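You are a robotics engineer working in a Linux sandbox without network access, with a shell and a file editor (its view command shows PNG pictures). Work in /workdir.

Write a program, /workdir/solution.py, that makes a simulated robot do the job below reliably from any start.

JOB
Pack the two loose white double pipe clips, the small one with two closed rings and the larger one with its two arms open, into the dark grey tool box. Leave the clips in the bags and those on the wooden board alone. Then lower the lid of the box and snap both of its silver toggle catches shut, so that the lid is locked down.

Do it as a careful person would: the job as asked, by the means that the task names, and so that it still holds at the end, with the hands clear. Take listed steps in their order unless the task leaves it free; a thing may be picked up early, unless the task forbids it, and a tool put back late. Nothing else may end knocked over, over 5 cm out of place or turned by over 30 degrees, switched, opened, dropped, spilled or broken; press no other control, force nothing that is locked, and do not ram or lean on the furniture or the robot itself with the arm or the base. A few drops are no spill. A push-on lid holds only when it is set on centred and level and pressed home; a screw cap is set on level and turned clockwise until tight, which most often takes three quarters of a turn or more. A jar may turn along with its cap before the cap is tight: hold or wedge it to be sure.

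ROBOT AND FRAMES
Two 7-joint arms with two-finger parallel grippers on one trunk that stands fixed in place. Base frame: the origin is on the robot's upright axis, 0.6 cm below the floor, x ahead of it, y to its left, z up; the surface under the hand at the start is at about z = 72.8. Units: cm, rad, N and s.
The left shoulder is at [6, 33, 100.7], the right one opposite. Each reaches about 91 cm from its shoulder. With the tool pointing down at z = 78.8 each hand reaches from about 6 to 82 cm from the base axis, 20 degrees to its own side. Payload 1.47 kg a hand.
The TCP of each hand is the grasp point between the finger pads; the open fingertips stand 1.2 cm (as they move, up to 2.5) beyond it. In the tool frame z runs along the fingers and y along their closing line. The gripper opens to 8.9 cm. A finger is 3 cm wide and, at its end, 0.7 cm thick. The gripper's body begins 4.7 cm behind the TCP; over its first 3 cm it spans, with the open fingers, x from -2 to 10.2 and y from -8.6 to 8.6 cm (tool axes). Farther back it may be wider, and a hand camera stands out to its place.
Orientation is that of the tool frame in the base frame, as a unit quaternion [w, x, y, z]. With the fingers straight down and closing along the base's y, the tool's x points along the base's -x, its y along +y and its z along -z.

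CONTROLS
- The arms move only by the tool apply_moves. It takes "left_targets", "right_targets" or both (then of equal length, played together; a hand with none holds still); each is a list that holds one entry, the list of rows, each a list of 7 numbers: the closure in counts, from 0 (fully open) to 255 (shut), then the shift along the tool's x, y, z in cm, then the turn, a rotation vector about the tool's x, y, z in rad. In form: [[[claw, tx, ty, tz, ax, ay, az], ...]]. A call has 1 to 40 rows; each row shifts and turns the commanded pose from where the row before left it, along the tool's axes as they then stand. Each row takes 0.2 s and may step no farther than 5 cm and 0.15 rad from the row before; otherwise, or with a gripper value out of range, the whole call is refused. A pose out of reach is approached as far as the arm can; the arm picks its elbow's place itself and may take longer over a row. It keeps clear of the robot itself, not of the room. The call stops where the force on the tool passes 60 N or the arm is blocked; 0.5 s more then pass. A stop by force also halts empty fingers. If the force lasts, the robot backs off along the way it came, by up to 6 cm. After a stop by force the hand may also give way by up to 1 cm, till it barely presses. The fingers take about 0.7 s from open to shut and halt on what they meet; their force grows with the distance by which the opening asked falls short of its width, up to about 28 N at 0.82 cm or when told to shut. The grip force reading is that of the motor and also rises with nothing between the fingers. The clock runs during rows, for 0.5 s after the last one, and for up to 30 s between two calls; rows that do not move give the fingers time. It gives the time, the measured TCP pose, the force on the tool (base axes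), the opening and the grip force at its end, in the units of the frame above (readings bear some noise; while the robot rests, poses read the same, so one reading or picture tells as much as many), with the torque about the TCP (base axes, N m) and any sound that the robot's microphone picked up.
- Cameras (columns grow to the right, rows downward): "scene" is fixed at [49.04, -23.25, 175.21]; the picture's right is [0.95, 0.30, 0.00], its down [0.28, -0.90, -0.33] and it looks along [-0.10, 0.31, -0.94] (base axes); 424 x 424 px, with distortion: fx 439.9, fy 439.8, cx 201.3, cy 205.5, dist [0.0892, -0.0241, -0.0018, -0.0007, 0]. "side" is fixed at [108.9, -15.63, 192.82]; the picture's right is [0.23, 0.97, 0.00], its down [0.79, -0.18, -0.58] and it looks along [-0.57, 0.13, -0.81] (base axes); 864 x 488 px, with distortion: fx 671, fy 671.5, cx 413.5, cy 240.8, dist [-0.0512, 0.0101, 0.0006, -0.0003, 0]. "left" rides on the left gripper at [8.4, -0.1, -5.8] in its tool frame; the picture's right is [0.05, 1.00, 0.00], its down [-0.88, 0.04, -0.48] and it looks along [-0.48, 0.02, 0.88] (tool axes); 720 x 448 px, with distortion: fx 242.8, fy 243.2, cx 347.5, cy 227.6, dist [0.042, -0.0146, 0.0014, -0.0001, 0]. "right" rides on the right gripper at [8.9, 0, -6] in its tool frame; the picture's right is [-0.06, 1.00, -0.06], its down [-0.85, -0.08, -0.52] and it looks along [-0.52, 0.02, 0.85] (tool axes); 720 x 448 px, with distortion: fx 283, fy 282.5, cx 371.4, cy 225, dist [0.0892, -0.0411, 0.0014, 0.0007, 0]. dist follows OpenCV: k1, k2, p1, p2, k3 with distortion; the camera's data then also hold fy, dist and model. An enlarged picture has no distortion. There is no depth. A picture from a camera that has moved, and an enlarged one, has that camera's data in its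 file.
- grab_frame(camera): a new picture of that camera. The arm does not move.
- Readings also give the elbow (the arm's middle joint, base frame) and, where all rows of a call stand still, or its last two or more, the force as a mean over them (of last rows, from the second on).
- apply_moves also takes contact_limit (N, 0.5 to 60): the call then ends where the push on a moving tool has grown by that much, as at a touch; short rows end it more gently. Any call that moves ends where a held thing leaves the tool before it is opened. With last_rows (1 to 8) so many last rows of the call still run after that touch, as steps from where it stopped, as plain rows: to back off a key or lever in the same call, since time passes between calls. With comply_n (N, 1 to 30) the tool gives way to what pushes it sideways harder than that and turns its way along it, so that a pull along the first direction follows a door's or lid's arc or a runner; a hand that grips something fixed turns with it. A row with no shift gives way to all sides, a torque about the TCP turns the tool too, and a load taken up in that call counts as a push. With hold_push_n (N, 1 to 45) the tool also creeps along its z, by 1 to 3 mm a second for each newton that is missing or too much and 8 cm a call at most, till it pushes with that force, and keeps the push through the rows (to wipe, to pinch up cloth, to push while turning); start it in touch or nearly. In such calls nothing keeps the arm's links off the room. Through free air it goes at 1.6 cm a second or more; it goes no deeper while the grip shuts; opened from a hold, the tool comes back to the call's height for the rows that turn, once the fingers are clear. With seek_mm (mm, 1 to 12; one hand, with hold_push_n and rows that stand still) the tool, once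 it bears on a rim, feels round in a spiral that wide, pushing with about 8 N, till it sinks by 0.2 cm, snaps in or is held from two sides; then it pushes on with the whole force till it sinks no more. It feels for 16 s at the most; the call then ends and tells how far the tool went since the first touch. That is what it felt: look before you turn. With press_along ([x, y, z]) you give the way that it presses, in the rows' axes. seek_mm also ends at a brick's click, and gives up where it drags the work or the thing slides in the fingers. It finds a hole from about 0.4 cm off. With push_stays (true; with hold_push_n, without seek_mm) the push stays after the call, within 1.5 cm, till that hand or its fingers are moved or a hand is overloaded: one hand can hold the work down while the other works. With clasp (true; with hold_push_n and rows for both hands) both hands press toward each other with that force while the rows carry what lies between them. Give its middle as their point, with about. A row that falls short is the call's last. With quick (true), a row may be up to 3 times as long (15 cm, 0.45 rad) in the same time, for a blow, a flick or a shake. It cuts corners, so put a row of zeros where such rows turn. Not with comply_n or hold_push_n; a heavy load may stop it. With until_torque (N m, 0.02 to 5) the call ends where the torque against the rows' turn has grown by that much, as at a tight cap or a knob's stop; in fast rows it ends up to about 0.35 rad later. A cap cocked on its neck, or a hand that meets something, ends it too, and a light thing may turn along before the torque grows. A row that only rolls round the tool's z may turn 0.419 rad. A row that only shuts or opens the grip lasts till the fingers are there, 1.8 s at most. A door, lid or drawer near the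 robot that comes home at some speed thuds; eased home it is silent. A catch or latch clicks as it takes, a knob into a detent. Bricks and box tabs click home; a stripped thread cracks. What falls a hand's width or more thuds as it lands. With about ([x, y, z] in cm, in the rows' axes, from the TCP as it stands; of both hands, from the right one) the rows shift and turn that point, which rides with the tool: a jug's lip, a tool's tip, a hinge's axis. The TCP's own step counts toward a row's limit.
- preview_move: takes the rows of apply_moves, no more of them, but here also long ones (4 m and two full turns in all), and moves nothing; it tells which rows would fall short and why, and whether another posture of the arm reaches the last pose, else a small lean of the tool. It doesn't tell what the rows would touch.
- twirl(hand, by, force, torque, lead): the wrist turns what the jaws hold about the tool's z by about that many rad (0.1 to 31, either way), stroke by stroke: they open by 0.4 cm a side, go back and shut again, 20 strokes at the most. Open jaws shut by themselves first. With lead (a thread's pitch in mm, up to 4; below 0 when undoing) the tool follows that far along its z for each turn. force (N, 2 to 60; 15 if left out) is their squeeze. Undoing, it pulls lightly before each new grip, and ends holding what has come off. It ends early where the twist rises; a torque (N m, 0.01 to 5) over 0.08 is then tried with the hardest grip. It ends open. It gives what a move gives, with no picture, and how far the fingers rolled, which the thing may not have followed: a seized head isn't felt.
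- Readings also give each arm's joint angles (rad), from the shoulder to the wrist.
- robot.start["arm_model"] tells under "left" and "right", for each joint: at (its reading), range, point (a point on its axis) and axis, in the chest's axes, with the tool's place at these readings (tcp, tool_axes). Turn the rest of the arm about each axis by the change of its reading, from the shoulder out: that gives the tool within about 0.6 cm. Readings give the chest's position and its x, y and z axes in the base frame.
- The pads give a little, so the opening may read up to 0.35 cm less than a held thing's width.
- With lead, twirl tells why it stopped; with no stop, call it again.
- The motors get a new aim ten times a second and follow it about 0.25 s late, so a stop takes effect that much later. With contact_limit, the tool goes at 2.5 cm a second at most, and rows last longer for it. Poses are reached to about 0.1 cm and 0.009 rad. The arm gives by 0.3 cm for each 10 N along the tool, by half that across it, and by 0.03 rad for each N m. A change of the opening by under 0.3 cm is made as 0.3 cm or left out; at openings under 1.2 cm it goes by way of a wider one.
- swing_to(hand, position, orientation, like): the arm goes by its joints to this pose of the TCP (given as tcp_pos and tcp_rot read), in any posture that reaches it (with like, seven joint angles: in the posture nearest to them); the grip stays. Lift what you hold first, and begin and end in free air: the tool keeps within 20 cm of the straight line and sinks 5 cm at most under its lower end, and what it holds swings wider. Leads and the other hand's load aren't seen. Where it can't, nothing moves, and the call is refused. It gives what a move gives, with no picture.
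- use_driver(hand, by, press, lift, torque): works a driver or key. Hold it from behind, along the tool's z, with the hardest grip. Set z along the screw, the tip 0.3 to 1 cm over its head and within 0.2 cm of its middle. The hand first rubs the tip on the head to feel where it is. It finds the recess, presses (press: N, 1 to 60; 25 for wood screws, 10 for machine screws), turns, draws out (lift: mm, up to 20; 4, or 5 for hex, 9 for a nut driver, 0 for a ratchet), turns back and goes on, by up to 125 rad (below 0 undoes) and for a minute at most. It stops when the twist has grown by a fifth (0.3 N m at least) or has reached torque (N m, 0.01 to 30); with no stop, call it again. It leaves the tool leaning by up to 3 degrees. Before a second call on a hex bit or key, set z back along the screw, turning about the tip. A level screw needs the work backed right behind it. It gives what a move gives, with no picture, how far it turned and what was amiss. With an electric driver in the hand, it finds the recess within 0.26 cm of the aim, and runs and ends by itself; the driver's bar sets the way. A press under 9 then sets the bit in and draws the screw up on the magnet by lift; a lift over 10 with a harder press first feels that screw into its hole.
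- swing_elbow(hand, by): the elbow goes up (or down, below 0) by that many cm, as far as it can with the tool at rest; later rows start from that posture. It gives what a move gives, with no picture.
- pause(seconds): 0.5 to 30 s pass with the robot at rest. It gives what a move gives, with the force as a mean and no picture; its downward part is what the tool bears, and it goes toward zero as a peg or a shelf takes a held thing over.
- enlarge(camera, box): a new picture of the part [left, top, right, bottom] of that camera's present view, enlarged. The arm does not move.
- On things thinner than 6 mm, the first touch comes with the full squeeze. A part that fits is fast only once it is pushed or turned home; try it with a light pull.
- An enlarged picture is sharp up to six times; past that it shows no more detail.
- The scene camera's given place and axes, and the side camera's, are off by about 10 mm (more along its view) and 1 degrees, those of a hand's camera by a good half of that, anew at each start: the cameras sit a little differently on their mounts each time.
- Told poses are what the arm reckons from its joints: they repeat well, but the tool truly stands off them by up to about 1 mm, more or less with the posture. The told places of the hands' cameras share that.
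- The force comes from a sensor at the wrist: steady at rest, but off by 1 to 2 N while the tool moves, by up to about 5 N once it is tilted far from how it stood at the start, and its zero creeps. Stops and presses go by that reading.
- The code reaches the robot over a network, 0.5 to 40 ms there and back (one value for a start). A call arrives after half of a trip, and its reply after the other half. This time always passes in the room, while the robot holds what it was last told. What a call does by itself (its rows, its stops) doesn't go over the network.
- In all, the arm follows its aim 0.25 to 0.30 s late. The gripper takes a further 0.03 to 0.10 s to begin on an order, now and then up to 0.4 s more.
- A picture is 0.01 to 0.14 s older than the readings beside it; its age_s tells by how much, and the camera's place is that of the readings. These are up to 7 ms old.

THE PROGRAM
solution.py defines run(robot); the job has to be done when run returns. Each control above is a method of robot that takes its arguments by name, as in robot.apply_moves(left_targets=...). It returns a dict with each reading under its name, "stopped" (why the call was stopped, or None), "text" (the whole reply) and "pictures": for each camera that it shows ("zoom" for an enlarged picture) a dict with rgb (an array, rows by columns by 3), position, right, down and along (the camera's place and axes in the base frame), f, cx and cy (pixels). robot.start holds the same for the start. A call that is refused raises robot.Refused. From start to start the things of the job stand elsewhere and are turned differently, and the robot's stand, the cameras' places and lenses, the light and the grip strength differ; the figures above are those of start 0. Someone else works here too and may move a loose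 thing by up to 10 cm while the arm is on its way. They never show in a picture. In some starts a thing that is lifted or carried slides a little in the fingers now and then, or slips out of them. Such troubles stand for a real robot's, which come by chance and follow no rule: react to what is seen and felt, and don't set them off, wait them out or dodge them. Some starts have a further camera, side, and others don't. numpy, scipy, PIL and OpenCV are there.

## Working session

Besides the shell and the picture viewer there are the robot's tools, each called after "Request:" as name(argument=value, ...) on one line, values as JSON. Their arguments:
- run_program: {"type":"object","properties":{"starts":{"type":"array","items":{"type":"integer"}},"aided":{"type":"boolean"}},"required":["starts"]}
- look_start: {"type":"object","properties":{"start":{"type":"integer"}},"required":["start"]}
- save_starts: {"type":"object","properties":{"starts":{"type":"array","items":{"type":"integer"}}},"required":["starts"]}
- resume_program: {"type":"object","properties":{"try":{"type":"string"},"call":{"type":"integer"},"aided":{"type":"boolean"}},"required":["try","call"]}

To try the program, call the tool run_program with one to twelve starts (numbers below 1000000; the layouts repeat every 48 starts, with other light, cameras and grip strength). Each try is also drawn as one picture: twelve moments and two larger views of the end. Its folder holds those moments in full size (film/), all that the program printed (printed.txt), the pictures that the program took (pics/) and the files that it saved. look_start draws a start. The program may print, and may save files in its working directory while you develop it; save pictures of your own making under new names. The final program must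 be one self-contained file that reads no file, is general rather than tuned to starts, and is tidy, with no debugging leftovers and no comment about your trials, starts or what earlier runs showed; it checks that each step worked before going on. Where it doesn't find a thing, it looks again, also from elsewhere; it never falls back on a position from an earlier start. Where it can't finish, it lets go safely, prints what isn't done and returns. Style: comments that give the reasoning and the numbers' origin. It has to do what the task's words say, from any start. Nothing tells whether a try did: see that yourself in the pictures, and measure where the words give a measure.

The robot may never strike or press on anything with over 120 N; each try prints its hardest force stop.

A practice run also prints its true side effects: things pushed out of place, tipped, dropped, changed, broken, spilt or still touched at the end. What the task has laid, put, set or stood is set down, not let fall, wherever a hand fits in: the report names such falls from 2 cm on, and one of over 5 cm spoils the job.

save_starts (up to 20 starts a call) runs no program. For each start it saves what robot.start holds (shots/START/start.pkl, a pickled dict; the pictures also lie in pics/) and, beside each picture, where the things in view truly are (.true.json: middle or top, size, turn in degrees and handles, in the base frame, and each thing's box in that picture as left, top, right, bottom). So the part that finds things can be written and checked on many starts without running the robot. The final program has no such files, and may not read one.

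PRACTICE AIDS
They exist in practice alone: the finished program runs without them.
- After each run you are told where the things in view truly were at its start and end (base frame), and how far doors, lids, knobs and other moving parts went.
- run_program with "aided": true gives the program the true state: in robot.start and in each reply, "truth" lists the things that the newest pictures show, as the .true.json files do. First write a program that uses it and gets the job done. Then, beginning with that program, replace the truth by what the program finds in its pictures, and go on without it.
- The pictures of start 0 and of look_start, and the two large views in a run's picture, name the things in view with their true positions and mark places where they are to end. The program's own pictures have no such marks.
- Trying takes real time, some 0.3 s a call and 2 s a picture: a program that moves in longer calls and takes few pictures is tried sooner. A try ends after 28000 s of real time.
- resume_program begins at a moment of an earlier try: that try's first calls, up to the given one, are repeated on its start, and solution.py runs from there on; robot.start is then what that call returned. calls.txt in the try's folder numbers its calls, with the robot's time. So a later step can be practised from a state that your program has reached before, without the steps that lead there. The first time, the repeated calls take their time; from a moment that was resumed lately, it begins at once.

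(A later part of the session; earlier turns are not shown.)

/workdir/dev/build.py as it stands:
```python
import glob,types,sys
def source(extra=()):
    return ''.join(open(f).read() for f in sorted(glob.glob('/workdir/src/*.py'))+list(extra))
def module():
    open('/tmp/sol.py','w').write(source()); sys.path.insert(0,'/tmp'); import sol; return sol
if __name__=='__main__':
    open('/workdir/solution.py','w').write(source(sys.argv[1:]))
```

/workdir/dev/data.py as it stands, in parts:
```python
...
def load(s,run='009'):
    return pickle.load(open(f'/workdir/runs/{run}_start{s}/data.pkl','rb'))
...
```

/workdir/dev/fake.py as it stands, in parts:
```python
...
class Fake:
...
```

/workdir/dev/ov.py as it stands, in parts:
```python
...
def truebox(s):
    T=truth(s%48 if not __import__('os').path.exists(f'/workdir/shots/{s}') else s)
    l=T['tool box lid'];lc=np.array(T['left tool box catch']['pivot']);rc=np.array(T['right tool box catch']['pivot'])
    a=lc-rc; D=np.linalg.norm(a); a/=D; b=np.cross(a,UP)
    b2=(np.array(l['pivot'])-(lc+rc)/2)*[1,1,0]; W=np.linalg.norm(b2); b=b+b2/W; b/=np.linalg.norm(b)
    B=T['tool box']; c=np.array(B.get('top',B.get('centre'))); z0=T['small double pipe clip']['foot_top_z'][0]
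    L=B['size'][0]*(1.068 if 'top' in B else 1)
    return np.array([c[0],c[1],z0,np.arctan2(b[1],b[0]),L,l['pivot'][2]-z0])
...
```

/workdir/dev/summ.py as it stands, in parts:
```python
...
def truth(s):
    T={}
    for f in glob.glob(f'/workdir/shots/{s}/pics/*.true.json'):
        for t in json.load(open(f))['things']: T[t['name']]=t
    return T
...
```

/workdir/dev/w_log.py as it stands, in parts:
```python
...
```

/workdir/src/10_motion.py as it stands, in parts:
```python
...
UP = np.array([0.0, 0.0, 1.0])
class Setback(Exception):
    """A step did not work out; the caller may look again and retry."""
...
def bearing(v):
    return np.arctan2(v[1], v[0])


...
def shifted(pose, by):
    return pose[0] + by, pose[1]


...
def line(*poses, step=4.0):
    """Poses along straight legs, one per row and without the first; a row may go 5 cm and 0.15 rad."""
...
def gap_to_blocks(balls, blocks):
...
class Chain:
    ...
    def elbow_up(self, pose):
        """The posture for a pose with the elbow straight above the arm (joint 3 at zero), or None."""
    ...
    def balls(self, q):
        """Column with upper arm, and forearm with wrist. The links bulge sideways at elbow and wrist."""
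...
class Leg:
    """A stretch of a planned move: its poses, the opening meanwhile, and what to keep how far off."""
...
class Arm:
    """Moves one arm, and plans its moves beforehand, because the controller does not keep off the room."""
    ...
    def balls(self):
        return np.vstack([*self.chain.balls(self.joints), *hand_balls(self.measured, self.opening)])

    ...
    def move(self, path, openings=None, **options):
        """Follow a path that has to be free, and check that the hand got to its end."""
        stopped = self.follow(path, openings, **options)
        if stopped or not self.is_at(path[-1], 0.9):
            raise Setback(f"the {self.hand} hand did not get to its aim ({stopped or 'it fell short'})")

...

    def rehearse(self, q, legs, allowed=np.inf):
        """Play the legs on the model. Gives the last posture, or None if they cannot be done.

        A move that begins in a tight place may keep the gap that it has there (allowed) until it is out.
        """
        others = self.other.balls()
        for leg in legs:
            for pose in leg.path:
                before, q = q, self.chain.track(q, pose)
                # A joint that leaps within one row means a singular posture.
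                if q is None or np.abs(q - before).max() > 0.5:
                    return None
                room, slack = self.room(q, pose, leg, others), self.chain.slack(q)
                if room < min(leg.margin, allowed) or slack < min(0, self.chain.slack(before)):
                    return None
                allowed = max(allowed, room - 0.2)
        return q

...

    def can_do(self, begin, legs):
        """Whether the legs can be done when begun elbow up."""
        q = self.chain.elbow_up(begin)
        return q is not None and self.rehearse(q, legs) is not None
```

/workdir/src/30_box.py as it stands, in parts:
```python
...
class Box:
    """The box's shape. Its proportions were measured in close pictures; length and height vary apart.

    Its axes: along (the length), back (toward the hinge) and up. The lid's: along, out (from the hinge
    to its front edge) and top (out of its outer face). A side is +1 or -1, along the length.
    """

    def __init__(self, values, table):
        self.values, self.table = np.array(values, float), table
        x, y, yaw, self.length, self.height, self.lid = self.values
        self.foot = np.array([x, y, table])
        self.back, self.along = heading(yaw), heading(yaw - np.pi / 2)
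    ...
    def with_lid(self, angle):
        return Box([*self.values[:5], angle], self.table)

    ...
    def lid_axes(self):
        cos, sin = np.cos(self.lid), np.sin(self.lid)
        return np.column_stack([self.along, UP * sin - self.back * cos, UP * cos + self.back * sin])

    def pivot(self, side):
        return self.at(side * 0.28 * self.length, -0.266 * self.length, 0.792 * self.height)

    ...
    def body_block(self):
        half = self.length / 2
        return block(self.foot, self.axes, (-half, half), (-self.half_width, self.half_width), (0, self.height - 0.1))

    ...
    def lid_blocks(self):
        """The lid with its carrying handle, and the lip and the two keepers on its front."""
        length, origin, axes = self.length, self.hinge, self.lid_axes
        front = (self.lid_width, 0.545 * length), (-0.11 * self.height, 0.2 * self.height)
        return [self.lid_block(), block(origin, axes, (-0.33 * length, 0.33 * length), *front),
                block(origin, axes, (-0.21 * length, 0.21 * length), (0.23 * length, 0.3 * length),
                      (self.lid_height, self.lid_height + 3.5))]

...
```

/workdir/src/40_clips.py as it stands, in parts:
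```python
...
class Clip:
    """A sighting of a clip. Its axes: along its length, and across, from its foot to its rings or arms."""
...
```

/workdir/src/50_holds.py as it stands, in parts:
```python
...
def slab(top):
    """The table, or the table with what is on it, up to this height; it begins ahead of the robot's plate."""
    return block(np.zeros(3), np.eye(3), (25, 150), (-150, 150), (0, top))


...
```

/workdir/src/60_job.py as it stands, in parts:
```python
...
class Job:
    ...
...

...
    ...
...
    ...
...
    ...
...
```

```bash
    """
    out, top = np.array([side, 0.0, 0.0]), np.array([0.0, 0.0, 1.0])
    radius = box.lid_width - 4.5    # clear of the rounded corner
    fingers = turn(top * side * slant) @ -out
    axes = frame(fingers, facing * np.cross(top, fingers))

    def pose(angle, opening, depth, ramp=0.0):
        """The lower finger bears the lid's rim, with its tip this deep inside."""
        tip, lid = turn(np.cross(out, top) * ramp), box.with_lid(angle).lid_axes
        place = (side * 0.495 * box.length, radius, 0) + tip @ (top * opening / 2 + fingers * (depth - fingertip(opening)))
        return box.hinge + lid @ place, lid @ tip @ axes

    def angle(gap):
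        return gap / (radius - 2)    # the gap counts at the finger's edge nearest the hinge

    height, depth = box.lid_height, 2.5
    stop, level = angle(1.7 + (FULL_OPENING - height) / 2), angle(1.7)
    swing = [(a, pose(a, height, depth), height) for a in arc(box.lid, stop)]
    release = [(a, pose(a, opening, depth), opening)
               for a, opening in np.linspace((stop, height), (level, FULL_OPENING), 7)[1:]]
    # The finger is 1.2 cm thick, and 0.7 cm over its last 1.3 cm.
    for gap, inside, ramp in ((1.7, 2.3, 0.15), (1.7, 2.0, 0.3), (1.7, 1.5, 0.42), (1.6, 0.9, 0.45), (1.2, 0.4, 0.45),
                              (1.1, 0, 0.45), (0.95, -0.4, 0.45), (0.8, -0.8, 0.45), (0.6, -1.6, 0.45), (0.6, -5, 0.45)):
        release.append((angle(gap), pose(angle(gap), FULL_OPENING, inside, ramp), FULL_OPENING))
    return LidHold(box, (box.lid, backed(swing[0][1], 6), FULL_OPENING), swing, release, height)


def lid_pinch(box, side, slant, facing, end):
    """Pinch the lid's thin end wall from the open side and bring the lid forward to where it stands by itself."""
    fingers = np.array([0, -np.sin(slant), np.cos(slant)])
    axes = frame(fingers, np.array([0.0, facing, 0.0]))
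    place = np.array([side * 0.492 * box.length, box.lid_width - 4.5, 0]) + fingers * (2.4 - fingertip(0))
    swing = []
    for angle in arc(box.lid, end):
        lid = box.with_lid(angle).lid_axes
        swing.append((angle, (box.hinge + lid @ place, lid @ axes), 0.4))
    release = [(end, backed(swing[-1][1], distance), 3.0) for distance in (0, 6)]
    return LidHold(box, (box.lid, backed(swing[0][1], 6), 3.0), swing, release, 0.4)


def lever_sweep(box, side, lean, sway, facing):
    """Poses in which the side of the shut fingers takes the tab at a lever's end up along its arc."""
    fingers = turn(box.back * sway) @ (box.back * np.sin(lean) - UP * np.cos(lean))
    axes = frame(fingers, facing * box.back)
    face = facing * axes[:, 0]
    poses = []
    for angle in arc(LEVER_OPEN, 0):
        share = angle / LEVER_OPEN
        tab = box.pivot(side) + box.lever_length * box.lever(angle) + 0.8 * box.lever(angle + np.pi / 2)
        # The fingers begin well past the tab and slide up along it, so that friction helps to lift it.
        past = 0.9 + 1.3 * share
        clear = np.interp(share, [0, 0.3, 0.8, 1], [0.3, 0, -0.2, 0.5])
        poses.append((tab + fingers * (past - fingertip(0)) - face * (1.5 + clear), axes))
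    return poses
E
cat > src/60_job.py <<'E'


# --------------------------------------------------------------------------- the job

class Job:
    def __init__(self, robot):
        self.robot = robot
        readings = dict(robot.start)
        self.arms = self.left, self.right = [Arm(robot, hand, readings) for hand in ("left", "right")]
        self.left.other, self.right.other = self.right, self.left
        self.cameras = {arm: Camera(robot.start["pictures"][arm.hand], arm.measured) for arm in self.arms}
        self.start_height = min(arm.pose[0][2] for arm in self.arms)
        self.parked = {}        # arm -> the pose in which it was last parked
        self.box = None
        self.views = []         # the pictures taken before anything was touched, for the calibration
        self.table_felt = False
        self.overview = []      # the newest wide pictures of the table
        self.packed = {}        # kind of clip -> where it lies, in the box's axes
        self.latched = set()    # sides

    # ---- getting about

    def obstacles(self):
        if self.box is None:
            return [slab(self.start_height - 8)]    # until the box is found, stay about as high as the hands began
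        return [slab(self.box.table + CLUTTER_HEIGHT), *self.box.blocks()]

    def go(self, arm, pose, then=()):
        """Take the hand to the pose, if there is a way that also allows the legs after it."""
        path = arm.route(pose, self.obstacles(), then)
        if path:
            arm.move(path)
        return bool(path)

    def nearest_arms(self, point):
        return sorted(self.arms, key=lambda arm: np.linalg.norm(arm.chain.shoulder - point))

    def park(self, arm):
        """Take the hand up and out to its own side, from where its camera watches the box."""
        if arm in self.parked and arm.is_at(self.parked[arm], 1.0):
            return
        foot = arm.chain.shoulder * (1, 1, 0)
        eyes = [foot + 36 * heading(angle * np.sign(foot[1])) + UP * (self.box.table + height)
                for height in (52, 62) for angle in (0.45, 0.15, 0.8)]
        if not self.aim(arm, eyes, self.box.at(0, 0, self.box.height)):
            raise Setback(f"the {arm.hand} hand found no way back")
        arm.raise_elbow(self.obstacles())
        self.parked[arm] = arm.pose

    # ---- looking

    def aim(self, arm, eyes, target):
        """Take the hand's camera to the first of the places that it can reach, turned to the target."""
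        camera = self.cameras[arm]
        for eye, roll in itertools.product(eyes, (0, 0.8, -0.8, 1.6, -1.6)):
            axes = frame(target - eye, heading(bearing(eye - arm.chain.shoulder) + roll)) @ camera.sight.T
            if self.go(arm, (eye - axes @ camera.offset, axes)):
                return True
        return False

    def picture(self, arm, target=None, radius=None):
        """The hand camera's whole view, or the part of it within the radius around the target."""
        camera = self.cameras[arm]
        corners = np.array([(0, 0), camera.size])
        if target is not None:
            p, R = arm.measured
            x, y, depth = (R.T @ (target - p) - camera.offset) @ camera.axes
            half = min(camera.f * radius / depth, camera.size[1] / 2)
            middle = np.clip(camera.centre + camera.f * np.array([x, y]) / depth, half, camera.size - half)
            corners = np.array([middle - half, middle + half])
        reply = self.robot.enlarge(camera=arm.hand, box=corners.astype(int).ravel().tolist())
        view = View(reply["pictures"]["zoom"], camera, np.vstack([*hand_balls(arm.measured, arm.opening), arm.other.balls()]))
        if not self.table_felt and len(self.views) < 12:
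            self.views.append(view)
        return view

    def look_down(self, target, height, radius=None):
        """A picture from as straight above the target as an arm can manage, or None."""
        for arm in self.nearest_arms(target):
            self.park(arm.other)
            homeward = unit((arm.chain.shoulder - target) * (1, 1, 0))
            eyes = [target + UP * (height + higher) + homeward * nearer for nearer in (0, 6, 14) for higher in (0, 8, 20)]
            if self.aim(arm, eyes, target):
                return self.picture(arm, target if radius else None, radius)
        return None

    def survey(self):
        """Picture the table from several places; from these learn the cameras' errors, the table and the box."""
        for arm in self.arms:
            self.picture(arm)
            arm.raise_elbow(self.obstacles())
        # (hand, camera's place, where it looks): the tours cover what the two arms can reach.
        tours = ([(self.left, (45, 38), (55, 22)), (self.right, (48, -3), (55, 5)),
                  (self.right, (45, -38), (55, -18)), (self.left, (52, 12), (54, 8))],
                 [(self.left, (60, 45), (60, 35)), (self.right, (62, -15), (60, -5)),
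                  (self.right, (35, -30), (55, -10)), (self.left, (35, 20), (55, 15))])
        for tour in tours:
            for arm, eye, target in tour:
                if self.aim(arm, [np.r_[eye, self.start_height + 8]], np.r_[target, self.start_height - 45]):
                    self.picture(arm)
            table = calibrate(self.views)
            box, support = find_open_box(self.views, table) if table else (None, 0)
            if support > (BOX_LIKELY if tour is tours[-1] else BOX_CERTAIN):
                self.box, self.overview = box, list(self.views)
                return
        raise Setback("the tool box was not found")

    def learn_table(self, height):
        """A fingertip has felt the table: redo the calibration and the box with that height."""
        self.table_felt = True
        calibrate(self.views, height)
        box, support = fit_box(Box(self.box.values, height), self.views, (1, 1, 0.05, 1, 1, 0.05), (1.0, 0.6, 0.6))
        self.box = box if support > BOX_LIKELY else Box(self.box.values, height)

    def inspect_box(self):
        """Find the box and its lid's angle anew with both cameras; if need be, from further places too."""
        views = []
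        for ahead, aside, height in ((12, 24, 54), (22, 30, 48), (0, 22, 62)):
            for arm in self.arms:
                eye = self.box.at(0, -ahead, height) + (0, aside * np.sign(arm.chain.shoulder[1]), 0)
                home = np.r_[40, arm.chain.shoulder[1], eye[2]]
                eyes = [eye + (home - eye) * share for share in (0, 0.3, 0.6, 1)]
                if not self.aim(arm, eyes[:2], self.box.at(0, 0, self.box.height)):
                    self.park(arm.other)
                    self.aim(arm, eyes, self.box.at(0, 0, self.box.height))
            views += [self.picture(arm) for arm in self.arms]
            box, support = refit_box(self.box, views, search=True)
            if support > BOX_LIKELY:
                self.box, self.overview = box, views[-2:]
                return
        raise Setback("the tool box was lost from sight")

    def box_has_stayed(self):
        """Check the box's place from where the hands are."""
        before = self.box
        box, support = refit_box(before, [self.picture(arm) for arm in self.arms], search=False)
        if support < BOX_LIKELY or np.abs(box.edges() - before.edges()).max() > 0.6:
            self.inspect_box()
        return self.box is before

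    def find_clip(self, kind):
        """Check the likely places in the wide pictures from close by; failing that, scan the table part by part."""
        table, checked, best = self.box.table, [], None
        parts = [None, (52, -28), (52, 0), (45, -48), (66, -30), (52, 28), (52, 52)]
        for number, part in enumerate(parts):
            if part:
                self.overview = [view for view in [self.look_down(np.r_[part, table], 46)] if view]
            attitudes = ("flat", "flipped") if number < 2 else ("flat", "flipped", "upright")
            hints = [hint for view in self.overview
                     for hint in match_clips(view, kind, np.r_[view.eye[:2], table], 36, False, attitudes)]
            hints = [hint for hint in best_apart(hints)
                     if hint.score > 0.62 and all(np.linalg.norm(hint.middle - place) > 3 for place in checked)]
            for hint in hints[:2]:
                place = np.r_[hint.middle[:2], self.box.floor if self.box.covers(hint.middle) else table]
                view = self.look_down(place, 28, 11)
                checked.append(hint.middle)
                if view:
                    clip = match_clips(view, kind, place, 8, True, attitudes)[0]
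                    if clip.score > 0.72:    # other things reach 0.65, a clip on open ground 0.85
                        return clip, view
                    if clip.score > (best[0].score if best else 0.65):
                        best = clip, view
        if best is None:
            raise Setback(f"the {kind} clip was not found")
        return best

    # ---- the clips

    def set_down_plans(self, arm, grasp):
        """(spot, pose above the rim, leg down from there) for each way to lay the clip in the box."""
        box = self.box
        taken = [box.foot + box.axes @ spot for spot in self.packed.values()]
        for spot, pose in set_downs(grasp, box, taken, arm.chain.shoulder)[:400]:
            above = shifted(pose, UP * (box.height + 4))
            leg = Leg(line(above, pose, step=3.0), grasp.opening, box.blocks(hollow=True), 0.6)
            if arm.chain.elbow_up(pose) is not None and arm.can_do(above, [leg]):
                yield spot, above, leg

    def approach_clip(self, clip, view):
        """Choose a hand and a grasp that also serve for the box, and hold the fingers above the clip."""
        blocks = self.box.blocks(hollow=True)
        options = grasps(clip, free_ground(view, clip), blocks)
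        for arm in self.nearest_arms(clip.middle):
            self.park(arm.other)
            tried = 0
            for grasp in options:
                above = shifted(grasp.touching, UP * (self.box.height + 4))
                leg = Leg(line(above, grasp.touching, step=3.0), grasp.opening, blocks, 0.5)
                if tried < 8 and arm.can_do(above, [leg]):
                    tried += 1
                    if any(self.set_down_plans(arm, grasp)) and self.go(arm, above, [leg]):
                        return arm, grasp
        raise Setback(f"the {clip.kind} clip is out of reach")

    def pick(self, kind):
        """Take the clip and lift it above the box's rim."""
        clip, view = self.find_clip(kind)
        arm, grasp = self.approach_clip(clip, view)
        above = arm.pose
        # A last look, from as low as the fingers leave the clip in sight: it may have been moved meanwhile.
        arm.move(line(above, shifted(grasp.touching, UP * 9)))
        again = match_clips(self.picture(arm, clip.middle, 8), kind, clip.middle, 2, True, [clip.attitude])[0]
        try:
            if again.score < 0.5 or np.linalg.norm(again.middle - clip.middle) > 0.9 or abs(again.along @ clip.across) > 0.2:
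                raise Setback(f"the {kind} clip is no longer where it was")
            arm.grip(grasp.opening)
            higher = arm.feel(grasp.touching, -UP, 6.5, 1.0)
            if higher is None or higher > 1.0:
                raise Setback(f"the fingers did not come down on the table beside the {kind} clip")
            arm.move(line(arm.pose, shifted(grasp.holding, UP * higher)))
            if not self.table_felt and not self.box.covers(clip.middle):
                self.learn_table(clip.middle[2] + higher)
            if not -1.0 < arm.grip(0) - grasp.width < 0.6:
                raise Setback(f"the {kind} clip was not gripped")
        except Setback:
            arm.grip(grasp.opening)
            arm.move(line(arm.pose, above))
            raise
        if arm.follow(line(arm.pose, above, step=2.5)) or arm.opening < 0.5:
            raise Setback(f"the {kind} clip slipped from the fingers")
        return arm, grasp

    def set_down(self, arm, grasp, kind):
        """Lay the held clip on the box's floor, let go and see that it lies there."""
        for _ in range(3):
            plan = next((plan for plan in self.set_down_plans(arm, grasp) if self.go(arm, plan[1], plan[2:])), None)
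            if plan is None:
                raise Setback("the box is out of reach")
            spot, above, leg = plan
            if not self.box_has_stayed():
                continue
            higher = arm.feel(leg.path[-1], -UP, 6.5, 1.5)
            if arm.opening < 0.5:
                arm.move(line(arm.pose, above))
                raise Setback(f"the {kind} clip slipped from the fingers")
            if higher is not None and higher < 2.5:    # a clip that has slid in the fingers lands a little early
                break
            arm.move(line(arm.pose, above))
            self.inspect_box()
        else:
            raise Setback("the box's floor was not reached")
        arm.move(line(arm.pose, shifted(arm.pose, UP * 0.1)))
        arm.grip(grasp.opening - 0.4)
        arm.move(line(arm.pose, shifted(arm.pose, UP * 2), step=0.7) + line(shifted(arm.pose, UP * 2), above))
        arm.grip(FULL_OPENING)
        clip = match_clips(self.picture(arm, spot, 9), kind, spot, 4, True, ("flat", "flipped", "upright"))[0]
        if clip.score < 0.5:
            clip = self.find_clip(kind)[0]
        if not self.box.covers(clip.middle):
            raise Setback(f"the {kind} clip is not in the box")
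        self.packed[kind] = (clip.middle - self.box.foot) @ self.box.axes

    def pack(self, kind):
        try:
            self.set_down(*self.pick(kind), kind)
        except Setback:
            self.overview = []    # the clip lies elsewhere now
            raise

    # ---- the lid

    def work_lid(self, holds):
        """Carry out the first of the holds that an arm can do. Returns whether there was one."""
        for hold in holds:
            arm = self.nearest_arms(backed(hold.begin, WRIST_TO_TCP)[0])[0]
            if arm.chain.elbow_up(hold.begin) is None:
                continue
            self.park(arm.other)
            if self.go(arm, hold.begin, hold.legs):
                break
        else:
            return False
        if not self.box_has_stayed():
            raise Setback("the box was moved")
        arm.grip(hold.opening)
        try:
            arm.move([pose for leg in hold.reach for pose in leg.path], contact_limit=8)
            if abs(arm.grip(0) - hold.width) > 0.9:
                raise Setback("the lid was not gripped")
            arm.move([pose for leg in hold.swing for pose in leg.path], contact_limit=30)
            arm.grip(hold.release[0].opening)
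            arm.move([pose for leg in hold.release for pose in leg.path],
                     [leg.opening for leg in hold.release for _ in leg.path], contact_limit=20)
        except Setback:
            arm.grip(hold.opening)
            arm.follow(line(arm.pose, backed(arm.pose, 6), step=1.0))
            raise
        self.box = self.box.with_lid(hold.end)
        return True

    def clamps(self, box):
        return [lid_clamp(box, side, slant, facing)
                for slant in (0, 0.25, 0.5, -0.25) for side in (-1, 1) for facing in (-1, 1)]

    def lower_lid(self):
        self.inspect_box()
        if self.box.lid > 0.35 and not self.work_lid(self.clamps(self.box)):
            # The far lid's end is out of reach. Near 70 degrees its weight is over the hinge, so it stays there.
            pinches = [lid_pinch(self.box, side, slant, facing, np.radians(65))
                       for slant in (0.6, 0.4, 0.2) for side in (-1, 1) for facing in (1, -1)]
            if not self.work_lid(pinches):
                raise Setback("the lid is out of reach")
            self.inspect_box()
            if self.box.lid > 0.35 and not self.work_lid(self.clamps(self.box)):
                raise Setback("the lid is out of reach")
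        self.inspect_box()
        if self.box.lid > 0.35:
            raise Setback("the lid has not come down")
        self.press_lid()

    def press_lid(self):
        """Press the lid home with shut fingers, between its handle and its front, and feel that it is down."""
        box = self.box
        spot = box.at(0, -0.16 * box.length, box.height + box.lid_height)
        rise = 0.5 * box.length * np.tan(max(box.lid, 0)) + 2
        for arm in self.nearest_arms(spot):
            self.park(arm.other)
            arm.grip(0)
            outward = unit((spot - arm.chain.shoulder) * (1, 1, 0))
            for lean, roll in itertools.product((0, 0.25, 0.5), (0, 0.8, -0.8)):
                pose = fingertips_on(spot, frame(outward * lean - UP, turn(UP * roll) @ outward), 0)
                above = shifted(pose, UP * (rise + 2))
                if self.go(arm, above, [Leg(line(above, pose), 0, [], 0.5, box.with_lid(0).blocks())]):
                    higher = arm.feel(pose, -UP, rise + 2, rise, 12)
                    arm.move(line(arm.pose, above))
                    if higher is None or higher > 0.6:
                        raise Setback("the lid does not sit on the box")
                    self.box = box.with_lid(0)
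                    return
        raise Setback("the lid is out of reach")

    # ---- the catches

    def approach_catch(self, side):
        box = self.box
        options = list(itertools.product((0.7, 0.55, 0.4, 0.25, 0.12, 0), (0, 0.35, -0.35, 0.6, -0.6), (-1, 1)))
        for arm in self.nearest_arms(box.pivot(side)):
            self.park(arm.other)
            arm.grip(0)
            for option in options:
                poses = lever_sweep(box, side, *option)
                begin = shifted(poses[0], 4 * UP - 4 * box.back)
                path = line(begin, shifted(poses[0], -1.5 * box.back), *poses, step=1.5)
                deepest = line(poses[-1], shifted(poses[-1], 0.8 * box.back))
                if self.go(arm, begin, [Leg(path + deepest, 0, [slab(box.table + 3)], 0.3, box.blocks()[:-2])]):
                    return arm, path
        raise Setback("a catch is out of reach")

    def snap(self, side):
        """Lift a catch's lever and push it on, a little at a time, until it clicks."""
        self.inspect_box()
        arm, path = self.approach_catch(side)
        arm.heard = ""
        stopped = arm.follow(path, contact_limit=15)
        for _ in range(7):
            if stopped or "click" in arm.heard:
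                break
            stopped = arm.follow(line(arm.pose, shifted(arm.pose, 0.25 * self.box.back)), contact_limit=15)
        arm.move(line(arm.pose, shifted(arm.pose, 2 * UP - 4 * self.box.back)))
        if "click" not in arm.heard:
            raise Setback("a catch did not click")
        self.latched.add(side)

    # ---- the whole

    def let_go(self):
        for arm in self.arms:
            if arm.opening < 0.5:
                arm.grip(FULL_OPENING)

    def attempt(self, tries, step, *arguments):
        for left in reversed(range(tries)):
            try:
                return step(*arguments)
            except (Setback, self.robot.Refused) as trouble:
                if not left:
                    raise
                print(f"Trying again: {trouble}.")
                self.let_go()

    def do(self):
        self.survey()
        for kind in ("small", "large"):
            self.attempt(6, self.pack, kind)
        self.attempt(3, self.lower_lid)
        for side in (1, -1):
            self.attempt(3, self.snap, side)
        for arm in self.arms:
            self.park(arm)


def run(robot):
    job = Job(robot)
    try:
        job.do()
        print("Done.")
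    except (Setback, robot.Refused) as trouble:
        print(f"Not finished: {trouble}.")
E
python3 - <<'E'
s=open('/workdir/src/10_motion.py').read()
s=s.replace('''    def raise_elbow(''','''    def feel(self, pose, way, careful, slow, limit=4.0):
        """Go along the way through the pose until a touch. Returns how far short of it that came, or None.

        The last cm (careful) are watched for a touch, and those around the pose (slow) are crept, as a stop
        acts 0.25 s late. The limit in N lies above the 2 N by which the reading is off while moving.
        """
        first, second, last = (shifted(pose, way * distance) for distance in (-careful, -slow, min(slow, 1.5)))
        if (first[0] - self.pose[0]) @ way > 0.5 and self.follow(line(self.pose, first, step=2.5)):
            return None
        if not self.follow(line(self.pose, second, step=0.5) + line(second, last, step=0.12), contact_limit=limit):
            return None
        return (pose[0] - self.measured[0]) @ way

    def raise_elbow(''')
open('/workdir/src/10_motion.py','w').write(s)
s=open('/workdir/src/20_camera.py').read()
s=s.replace('''        self.error = np.zeros(6) ''','''        # The fingers fill the bottom of the picture, so the free view's middle lies above the picture's.
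        self.sight = frame(self.axes[:, 2] - 0.15 * self.axes[:, 1], np.array([1.0, 0.0, 0.0]))
        self.error = np.zeros(6) ''')
s=s.replace('raise Setback("the table was not seen")','return None').replace("Returns the table's height.","Returns the table's height, or None.")
open('/workdir/src/20_camera.py','w').write(s)
E
cat > dev/w_log.py <<'E'


# ======================= development wrapper (not part of the final program)
import pickle,time as _time,inspect as _inspect,traceback as _tb
_f=open('log.txt','w'); _D=[]
def log(*a): print(*a,file=_f,flush=True)
np.set_printoptions(precision=2,suppress=True,linewidth=220)
class _Proxy:
    def __init__(s,r): s.r=r; s.start=r.start; s.Refused=r.Refused; s.n=0; s.T={}; s.tr(r.start,False)
    def tr(s,rep,show=True):
        o=[]
        for t in rep.get('truth') or []:
            k={'small double pipe clip':'S','large double pipe clip':'L','tool box':'B','tool box lid':'lid','left tool box catch':'cl','right tool box catch':'cr'}.get(t['name'])
            if not k: continue
            v=t.get('now') if k in('lid','cl','cr') else (tuple(t.get('top',t.get('centre'))[:2 if k=='B' else 3]),t.get('yaw'),t.get('tilt'))
            if s.T.get(k)!=v: s.T[k]=v; o.append(f'{k}={v}')
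        return ' '.join(o)
    def __getattr__(s,name):
        def call(**kw):
            s.n+=1; who='/'.join([f.function for f in _inspect.stack(0)[1:8] if f.function not in('follow','move','go','attempt','do','run','_run','w','<genexpr>','<module>')][:3][::-1])
            try: r=getattr(s.r,name)(**kw)
            except s.r.Refused as e: log(s.n,who,'REFUSED',e); raise
            h=next((h for h in('left','right') if h+'_targets' in kw),kw.get('hand'))
            if h: log(s.n,f"t{r['time']:.0f}",who,h[0].upper(),len(kw.get(h+'_targets',[[]])[0]),np.array(r[h+'_tcp_pos']),'F',np.round(r[h+'_force'],1),'op',r[h+'_opening'],('STOP:'+r['stopped'][:45]) if r['stopped'] else '',('HEARD:'+str(r['heard'])) if r.get('heard') else '',s.tr(r))
            else: log(s.n,who,kw.get('camera'),s.tr(r))
            return r
        return call
def _wrap(owner,name,fmt):
    g=globals() if owner is None else None; f=g[name] if g else getattr(owner,name)
    def w(*a,**k):
        t=_time.process_time(); r=f(*a,**k); m=fmt(r,*a,**k)
        if m is not None: log('   >',name,m,f'({_time.process_time()-t:.1f}s)')
        return r
    if g: g[name]=w
    else: setattr(owner,name,w)
_bx=lambda r,*a,**k:f'{r[0].values*[1,1,57.3,1,1,57.3]} z{r[0].table:.2f} sup {r[1]:.2f}'
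_wrap(None,'find_open_box',_bx); _wrap(None,'refit_box',_bx); _wrap(None,'calibrate',lambda r,*a:str(r))
_wrap(None,'match_clips',lambda r,v,k,c,rad,fine,*a:f'{k} {r[0].attitude} {r[0].middle} yaw {np.degrees(bearing(r[0].along)):.0f} len {r[0].length:.1f} like {r[0].likeness:.2f} con {r[0].contrast:.2f}' if fine else None)
_wrap(Arm,'feel',lambda r,*a,**k:str(r and round(r,2)))
_wrap(Job,'learn_table',lambda r,j,h:_bx((j.box,0)))
_wrap(Job,'approach_clip',lambda r,*a:f'w {r[1].width:.2f} cost {r[1].cost:.2f} z {r[1].holding[1][:,2]} x {r[1].holding[1][:,0]}')
_wrap(Job,'approach_catch',lambda r,*a:f'z {r[1][-1][1][:,2]} x {r[1][-1][1][:,0]}')
def _keep(r,j,arm,*a):
    _D.append(dict(n=j.robot.n,hand=arm.hand,rgb=cv2.imencode('.png',r.rgb)[1],free=np.packbits(r.free),f=r.f,centre=r.centre,told=r.told,error=r.camera.error.copy(),T=dict(j.robot.T),box=j.box and (j.box.values,j.box.table),who=[f.function for f in _inspect.stack(0)[2:7]]))
_wrap(Job,'picture',_keep)
_run=run; _print=print
def print(*a,**k):
    _print(*a,**k)
    if 'file' not in k: _print('## ',*a,file=_f,flush=True)
def run(robot):
    p=_Proxy(robot); log(p.T)
    try: _run(p)
    except Exception: log(_tb.format_exc()); raise
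    finally: log('END',p.T,f'cpu {_time.process_time():.0f}'); pickle.dump(_D,open('views.pkl','wb'))
E
python3 dev/build.py dev/w_log.py && python3 -m pyflakes solution.py 2>&1 | head; python3 -c "import ast;ast.parse(open('/workdir/solution.py').read())"
```

```text
python3.13: No module named pyflakes
```

```bash
cd /workdir && cat > dev/e_plan.py <<'E'
"""Planner only: perception and touch are stubbed by the truth."""
import sys,time,os; os.environ['OMP_NUM_THREADS']='1'; os.environ['OPENBLAS_NUM_THREADS']='1'; sys.path.insert(0,'/workdir/dev')
import numpy as np, build; S=build.module(); from fake import Fake; from ov import truebox; from summ import truth
np.set_printoptions(precision=2,suppress=True,linewidth=200)
class Any(float):
    def __sub__(s,o): return 0.
_grip=S.Arm.grip
def grip(a,o): _grip(a,max(o,getattr(a,'w',0))); return Any()
S.Arm.grip=grip
def feel(a,pose,*k): a.move(S.line(a.pose,pose)); return 0.
S.Arm.feel=feel
for nm in ('lid_clamp','lid_pinch'):
    def mk(f,nm):
        def g(b,*a): h=f(b,*a); h.tag=nm[4:]+str(tuple(round(float(x),2) for x in a)).replace(' ',''); return h
        return g
    setattr(S,nm,mk(getattr(S,nm),nm))
def one(s,seed=None):
    r=Fake(S,s); tb=truebox(s); T=truth(s); rng=np.random.default_rng(seed); out=[]; d=np.zeros(3)
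    if seed is not None: d[:2]=rng.uniform(-4,4,2); tb[:2]+=d[:2]; tb[3]+=rng.uniform(-.2,.2)+(np.pi if '-r' in sys.argv else 0)
    class J(S.Job):
        def picture(j,*a): return None
        def survey(j):
            j.aim(j.right,[np.r_[45,-38,j.start_height+8]],np.r_[55,-18,j.start_height-45]); j.aim(j.left,[np.r_[52,12,j.start_height+8]],np.r_[54,8,j.start_height-45])
            j.box=S.Box([*tb[[0,1,3,4,5]],S.LID_OPEN],tb[2]); j.table_felt=True
        def find_clip(j,k,*a):
            t=T[k+' double pipe clip']; p=np.r_[t['centre'][:2],tb[2]]+d
            while S.gap_to_blocks(np.array([[*p+S.UP,0]]),[j.box.body_block()])<4.5: p[1]-=.2
            j.c=S.Clip(k,'flat',p,np.radians(t['yaw']) if seed is None else rng.uniform(0,6.3),t['size'][0],1,1); j.look_down(p,28,11); S.match_clips=lambda v,k,c,*a:[S.Clip(k,'flat',c,S.bearing(j.c.along),6,1,1)]; return j.c,None
        def approach_clip(j,*a):
            arm,g=super().approach_clip(*a); arm.w=g.width; out.append(f'{arm.hand[0]}{g.cost:.1f}'); return arm,g
        def pack(j,k):
            super().pack(k); j.left.w=j.right.w=0
            if len(j.packed)==2: out.append('d%.0f'%np.linalg.norm(np.subtract(*j.packed.values())))
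        def go(j,arm,pose,then=()):
            ok=super().go(arm,pose,then); h=sys._getframe(1).f_locals.get('hold')
            if ok and h: out.append(arm.hand[0]+'-'+h.tag)
            return ok
        def approach_catch(j,side,*a):
            arm,path=super().approach_catch(side,*a); z=path[-1][1][:,2]@j.box.axes; out.append(f'{arm.hand[0]}({z[1]:.1f},{z[0]:.1f})'); return arm,path
        def attempt(j,n,step,*a):
            try: step(*a)
            except S.Setback as e:
                out.append('!!'+str(e)); j.left.w=j.right.w=0
                if 'lid' in step.__name__: j.box=j.box.with_lid(0)
    S.refit_box=lambda b,v,search:(b,1.); S.free_ground=lambda v,c:(lambda p:np.full(len(p),9.))
    rd=r.rd; r.rd=lambda:dict(rd(),heard='click')
    t=time.time(); j=J(r)
    try: j.do()
    except S.Setback as e: out.append('!!!'+str(e))
    return f'{s} {tb[:2].round()} {np.degrees(tb[3]):.0f} '+' '.join(out)+f' T{r.t:.0f} cpu{time.time()-t:.0f}'
def job(a): return one(*a)
if __name__=='__main__':
    from multiprocessing import Pool
    L=[int(x) for x in sys.argv[1:] if x.isdigit()] or list(range(36))+[1000]
    seed=next((int(x[2:]) for x in sys.argv if x.startswith('-s')),None)
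    with Pool(2) as p:
        for o in p.imap(job,[(s,None if seed is None else seed*2000+s) for s in L]):
            if '-q' not in sys.argv or '!!' in o: print(o,flush=True)
E
timeout 560 python3 dev/e_plan.py
```

```text
0 [52. 15.] 7 r0.2 r0.0 d12 !!the lid is out of reach l(0.6,-0.0) l(0.2,-0.5) T121 cpu3
1 [55. 16.] 2 r0.0 r0.2 d10 !!the lid is out of reach l(0.6,-0.0) l(0.2,-0.5) T119 cpu2
2 [56. 15.] 8 r0.0 r0.0 d10 !!the lid is out of reach l(0.6,0.0) l(0.4,-0.5) T117 cpu2
3 [47.  5.] 4 r0.0 r0.0 d11 !!the lid is out of reach r(0.6,0.3) l(0.5,-0.5) T104 cpu4
4 [49. 13.] -5 r0.0 r0.0 d10 !!the lid is out of reach l(0.6,0.0) l(0.1,-0.6) T120 cpu3
5 [52. 18.] -3 r0.0 r0.0 d11 !!the lid is out of reach l(0.6,-0.3) l(0.1,-0.6) T119 cpu4
6 [59. 11.] 15 r0.0 r0.2 d11 !!the lid is out of reach r(0.6,0.0) l(0.6,-0.3) T115 cpu5
7 [50. -6.] 156 r0.0 r0.0 d11 !!the lid is out of reach r(0.4,0.5) r(0.6,0.3) T106 cpu4
8 [59. 20.] 11 r0.0 r1.0 d10 !!the lid is out of reach l(0.6,0.0) l(0.4,-0.5) T113 cpu5
9 [58.  0.] -6 r0.0 r0.0 d10 !!the lid is out of reach r(0.6,0.0) l(0.6,-0.3) T109 cpu6
10 [52.  9.] -2 r0.0 r0.0 d11 !!the lid is out of reach r(0.6,-0.0) l(0.4,-0.5) T115 cpu3
11 [55. 15.] 3 r0.0 r0.0 d10 !!the lid is out of reach l(0.6,0.0) l(0.4,-0.5) T111 cpu2
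12 [58. 12.] -3 r0.0 r0.0 d11 !!the lid is out of reach r(0.6,0.0) l(0.4,-0.5) T116 cpu3
13 [58.  6.] -3 r0.0 r0.0 d11 !!the lid is out of reach r(0.6,-0.0) l(0.6,-0.4) T119 cpu5
14 [60.  8.] 12 r0.0 r0.0 d11 !!the lid is out of reach r(0.6,0.0) l(0.6,-0.3) T117 cpu6
15 [51. -1.] -1 r0.0 r0.0 d11 !!the lid is out of reach r(0.6,0.4) l(0.6,-0.3) T128 cpu6
16 [60. 16.] 7 r0.0 r0.0 d11 !!the lid is out of reach l(0.6,0.0) l(0.6,-0.4) T121 cpu2
17 [62.  3.] -4 r0.0 r0.0 d12 !!the lid is out of reach r(0.6,0.0) l(0.6,-0.3) T115 cpu6
18 [60.  1.] 9 r0.0 r0.0 d12 !!the lid is out of reach r(0.6,0.3) l(0.6,0.0) T112 cpu6
19 [49. 28.] 10 r0.0 r0.0 d10 !!the lid is out of reach l(0.6,-0.3) r(0.5,-0.5) T125 cpu2
20 [53. 13.] 6 r0.0 r0.0 d10 !!the lid is out of reach l(0.6,0.0) l(0.4,-0.5) T124 cpu6
21 [55. 16.] 6 r0.0 r0.0 d12 !!the lid is out of reach l(0.6,0.0) l(0.4,-0.5) T117 cpu3
22 [58. 12.] 6 r0.0 r0.0 d11 !!the lid is out of reach r(0.6,0.0) l(0.5,-0.5) T120 cpu4
23 [50. 13.] -0 r0.0 r0.0 d11 !!the lid is out of reach l(0.6,0.0) l(0.1,-0.6) T119 cpu4
24 [55. 12.] -2 r0.0 r0.0 d11 !!the lid is out of reach l(0.6,0.0) l(0.2,-0.5) T114 cpu4
25 [53. 15.] -7 r0.0 r0.0 d12 !!the lid is out of reach l(0.6,-0.3) l(0.1,-0.6) T121 cpu6
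26 [51. -1.] 12 r0.0 r1.0 d12 !!the lid is out of reach r(0.4,0.5) l(0.6,0.0) T116 cpu3
27 [53. 37.] 14 r0.6 r0.6 d3 !!the lid is out of reach l(0.6,-0.3) l(0.2,0.5) T121 cpu4
28 [53. 14.] 2 r0.0 r0.0 d11 !!the lid is out of reach l(0.6,0.0) l(0.2,-0.3) T116 cpu4
29 [53. 21.] 7 r0.0 r0.0 d11 !!the lid is out of reach l(0.6,0.0) l(0.1,-0.3) T110 cpu2
30 [60.  8.] 1 r0.0 r0.0 d12 !!the lid is out of reach r(0.6,0.0) l(0.5,-0.5) T109 cpu5
31 [61.  2.] -5 r0.0 r0.0 d10 !!the lid is out of reach r(0.6,0.0) l(0.6,-0.3) T121 cpu6
32 [62. 10.] 6 r0.0 r0.0 d10 !!the lid is out of reach r(0.6,0.0) l(0.6,-0.3) T119 cpu6
33 [56. 14.] 6 r0.0 r0.0 d12 !!the lid is out of reach l(0.6,0.0) l(0.4,-0.5) T122 cpu6
34 [50.  2.] 176 r0.0 r0.2 d12 !!the lid is out of reach l(0.1,-0.3) r(0.2,0.5) T95 cpu6
35 [66. 12.] 1 r0.0 r0.0 d11 !!the lid is out of reach r(0.6,0.0) l(0.6,-0.4) T107 cpu6
1000 [53.  8.] -12 r0.0 r0.0 d11 !!the lid is out of reach l(0.6,-0.3) l(0.2,-0.5) T120 cpu7
```

```bash
cd /workdir && python3 - <<'E'
s=open('src/30_box.py').read()
s=s.replace("np.column_stack([self.along, UP * sin","np.column_stack([-self.along, UP * sin").replace("The lid's: along, out (from","The lid's: lengthwise, out (from")
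open('src/30_box.py','w').write(s)
s=open('src/60_job.py').read()
old=s[s.index("        options = list(itertools.product((0.7"):s.index('        raise Setback("a catch is out of reach")')]
new='''        options = itertools.product((0.7, 0.55, 0.4, 0.25, 0.12, 0), (0, 0.3, -0.3, 0.55, -0.55), (1, -1))
        for lean, sway, facing in sorted(options, key=lambda option: 0.6 * abs(option[1]) - option[0]):
            poses = lever_sweep(box, side, lean, sway, facing)
            begin = shifted(poses[0], 4 * UP - 4 * box.back)
            path = line(begin, shifted(poses[0], -1.5 * box.back), *poses, step=1.5)
            deepest = line(poses[-1], shifted(poses[-1], 0.8 * box.back))
            leg = Leg(path + deepest, 0, [slab(box.table + 3)], 0.3, [box.body_block(), *box.lid_blocks()])
            for arm in self.nearest_arms(box.pivot(side)):
                if arm.can_do(begin, [leg], alone=True):
                    self.park(arm.other)
                    if self.go(arm, begin, [leg]):
                        arm.grip(0)
                        return arm, path
'''
s=s.replace(old,new)
s=s.replace("if arm.chain.elbow_up(hold.begin) is None:","if not arm.can_do(hold.begin, hold.legs, alone=True):")
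open('src/60_job.py','w').write(s)
s=open('src/10_motion.py').read()
s=s.replace("def rehearse(self, q, legs, allowed=np.inf):","def rehearse(self, q, legs, allowed=np.inf, alone=False):").replace("        others = self.other.balls()\n","        others = self.other.balls()[:3 if alone else None]    # the first three are its fixed column\n")
s=s.replace("def can_do(self, begin, legs):","def can_do(self, begin, legs, alone=False):").replace("when begun elbow up.","when begun elbow up (alone: with the other arm out of the way).").replace("self.rehearse(q, legs) is not None","self.rehearse(q, legs, alone=alone) is not None")
open('src/10_motion.py','w').write(s)
E
timeout 560 python3 dev/e_plan.py | cut -d' ' -f1,5- ; python3 -c "
import pickle,numpy as np;print(np.array(pickle.load(open('/workdir/shots/0/start.pkl','rb'))['arm_model']['left']['range']).T)"
```

```text
0 r0.2 r0.0 d12 r-clamp(-1.0,0.0,-1.0) l(0.6,-0.0) r(0.6,-0.2) T152 cpu6
1 r0.0 r0.2 d10 r-clamp(-1.0,0.0,-1.0) l(0.6,-0.0) r(0.5,-0.3) T142 cpu4
2 r0.0 r0.0 d10 l-clamp(1.0,0.0,1.0) r(0.6,0.0) r(0.6,0.0) T134 cpu3
3 4 r0.0 r0.0 d11 r-clamp(-1.0,0.0,-1.0) l(0.6,0.0) r(0.4,0.0) T138 cpu5
4 r0.0 r0.0 d10 r-clamp(-1.0,0.0,-1.0) r(0.6,0.0) r(0.4,0.0) T140 cpu4
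5 r0.0 r0.0 d11 r-clamp(-1.0,0.0,-1.0) r(0.6,0.0) r(0.4,0.0) T136 cpu4
6 r0.0 r0.2 d11 l-clamp(1.0,0.0,1.0) l(0.6,0.0) r(0.6,0.0) T140 cpu6
7 r0.0 r0.0 d11 l-clamp(-1.0,0.0,-1.0) r(0.1,0.3) r(0.5,0.0) T140 cpu5
8 r0.0 r1.0 d10 l-pinch(1.0,0.6,1.0,1.13) r-clamp(-1.0,0.0,-1.0) l(0.6,0.0) r(0.6,0.0) T150 cpu3
9 -6 r0.0 r0.0 d10 r-clamp(-1.0,0.0,-1.0) l(0.6,0.0) r(0.6,0.0) T133 cpu6
10 -2 r0.0 r0.0 d11 r-clamp(-1.0,0.0,-1.0) r(0.6,-0.0) r(0.5,-0.0) T145 cpu4
11 r0.0 r0.0 d10 r-clamp(-1.0,0.0,-1.0) l(0.6,0.0) r(0.6,-0.2) T134 cpu3
12 r0.0 r0.0 d11 r-clamp(-1.0,0.0,-1.0) l(0.6,0.0) r(0.5,0.0) T140 cpu4
13 -3 r0.0 r0.0 d11 r-clamp(-1.0,0.0,-1.0) r(0.6,-0.0) r(0.6,-0.0) T142 cpu7
14 12 r0.0 r0.0 d11 l-clamp(1.0,0.0,1.0) l(0.6,0.0) l(0.6,0.0) T135 cpu4
15 r0.0 r0.0 d11 r-clamp(-1.0,0.0,-1.0) l(0.5,0.0) r(0.5,0.0) T157 cpu8
16 r0.0 r0.0 d11 r-pinch(-1.0,0.6,1.0,1.13) r-clamp(-1.0,0.0,-1.0) r(0.6,0.0) r(0.6,0.0) T149 cpu4
17 -4 r0.0 r0.0 d12 r-clamp(-1.0,0.0,-1.0) l(0.6,0.0) r(0.6,0.0) T140 cpu6
18 9 r0.0 r0.0 d12 l-clamp(1.0,0.0,1.0) l(0.6,0.0) l(0.6,0.0) T129 cpu4
19 r0.0 r0.0 d10 r-clamp(-1.0,0.0,-1.0) r(0.6,0.0) r(0.1,-0.3) T143 cpu4
20 r0.0 r0.0 d10 r-clamp(-1.0,0.0,-1.0) l(0.6,0.0) r(0.6,0.0) T154 cpu5
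21 r0.0 r0.0 d12 r-pinch(-1.0,0.6,1.0,1.13) r-clamp(-1.0,0.0,-1.0) r(0.6,0.0) r(0.5,0.0) T145 cpu4
22 r0.0 r0.0 d11 r-pinch(-1.0,0.6,1.0,1.13) r-clamp(-1.0,0.0,-1.0) r(0.6,0.0) r(0.6,0.0) T159 cpu4
23 r0.0 r0.0 d11 r-clamp(-1.0,0.0,-1.0) l(0.6,0.0) r(0.2,-0.3) T146 cpu8
24 r0.0 r0.0 d11 r-clamp(-1.0,0.0,-1.0) l(0.6,0.0) r(0.5,0.0) T137 cpu3
25 r0.0 r0.0 d12 r-clamp(-1.0,0.0,-1.0) r(0.6,0.0) r(0.5,0.0) T135 cpu4
26 r0.0 r1.0 d12 l-clamp(1.0,0.0,1.0) l(0.6,0.0) l(0.6,0.0) T138 cpu4
27 r0.6 r0.6 d3 l-pinch(-1.0,0.6,1.0,1.13) r-clamp(-1.0,0.0,-1.0) r(0.6,-0.0) r(0.5,-0.4) T158 cpu5
28 r0.0 r0.0 d11 r-clamp(-1.0,0.0,-1.0) l(0.6,0.0) r(0.4,0.0) T143 cpu5
29 r0.0 r0.0 d11 r-pinch(-1.0,0.6,1.0,1.13) r-clamp(-1.0,0.0,-1.0) l(0.6,0.0) l(0.1,-0.3) T147 cpu5
30 1 r0.0 r0.0 d12 r-pinch(-1.0,0.6,1.0,1.13) r-clamp(-1.0,0.0,-1.0) r(0.6,0.0) r(0.6,0.0) T149 cpu4
31 -5 r0.0 r0.0 d10 r-clamp(-1.0,0.0,-1.0) l(0.6,0.0) r(0.6,0.0) T144 cpu5
32 r0.0 r0.0 d10 l-clamp(1.0,0.0,1.0) r(0.6,0.0) r(0.6,0.0) T137 cpu4
33 r0.0 r0.0 d12 l-clamp(1.0,0.0,1.0) l(0.6,0.0) r(0.6,0.0) T153 cpu5
34 176 r0.0 r0.2 d12 l-clamp(-1.0,0.0,-1.0) l(0.0,0.0) r(0.0,0.0) T124 cpu6
35 r0.0 r0.0 d11 r-pinch(-1.0,0.6,1.0,1.13) r-clamp(-1.0,0.0,-1.0) r(0.6,0.0) r(0.6,0.0) T150 cpu4
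1000 -12 r0.0 r0.0 d11 r-clamp(-1.0,0.0,-1.0) l(0.6,0.0) r(0.5,0.0) T137 cpu3
[[-3.05433 -2.02458 -3.05433 -0.05236 -3.05433 -1.65806 -3.05433]
 [ 3.05433  2.05949  3.05433  3.15905  3.05433  3.10669  3.05433]]
```

```bash
cd /workdir && python3 dev/build.py dev/w_log.py
```

```text
(no output)
```

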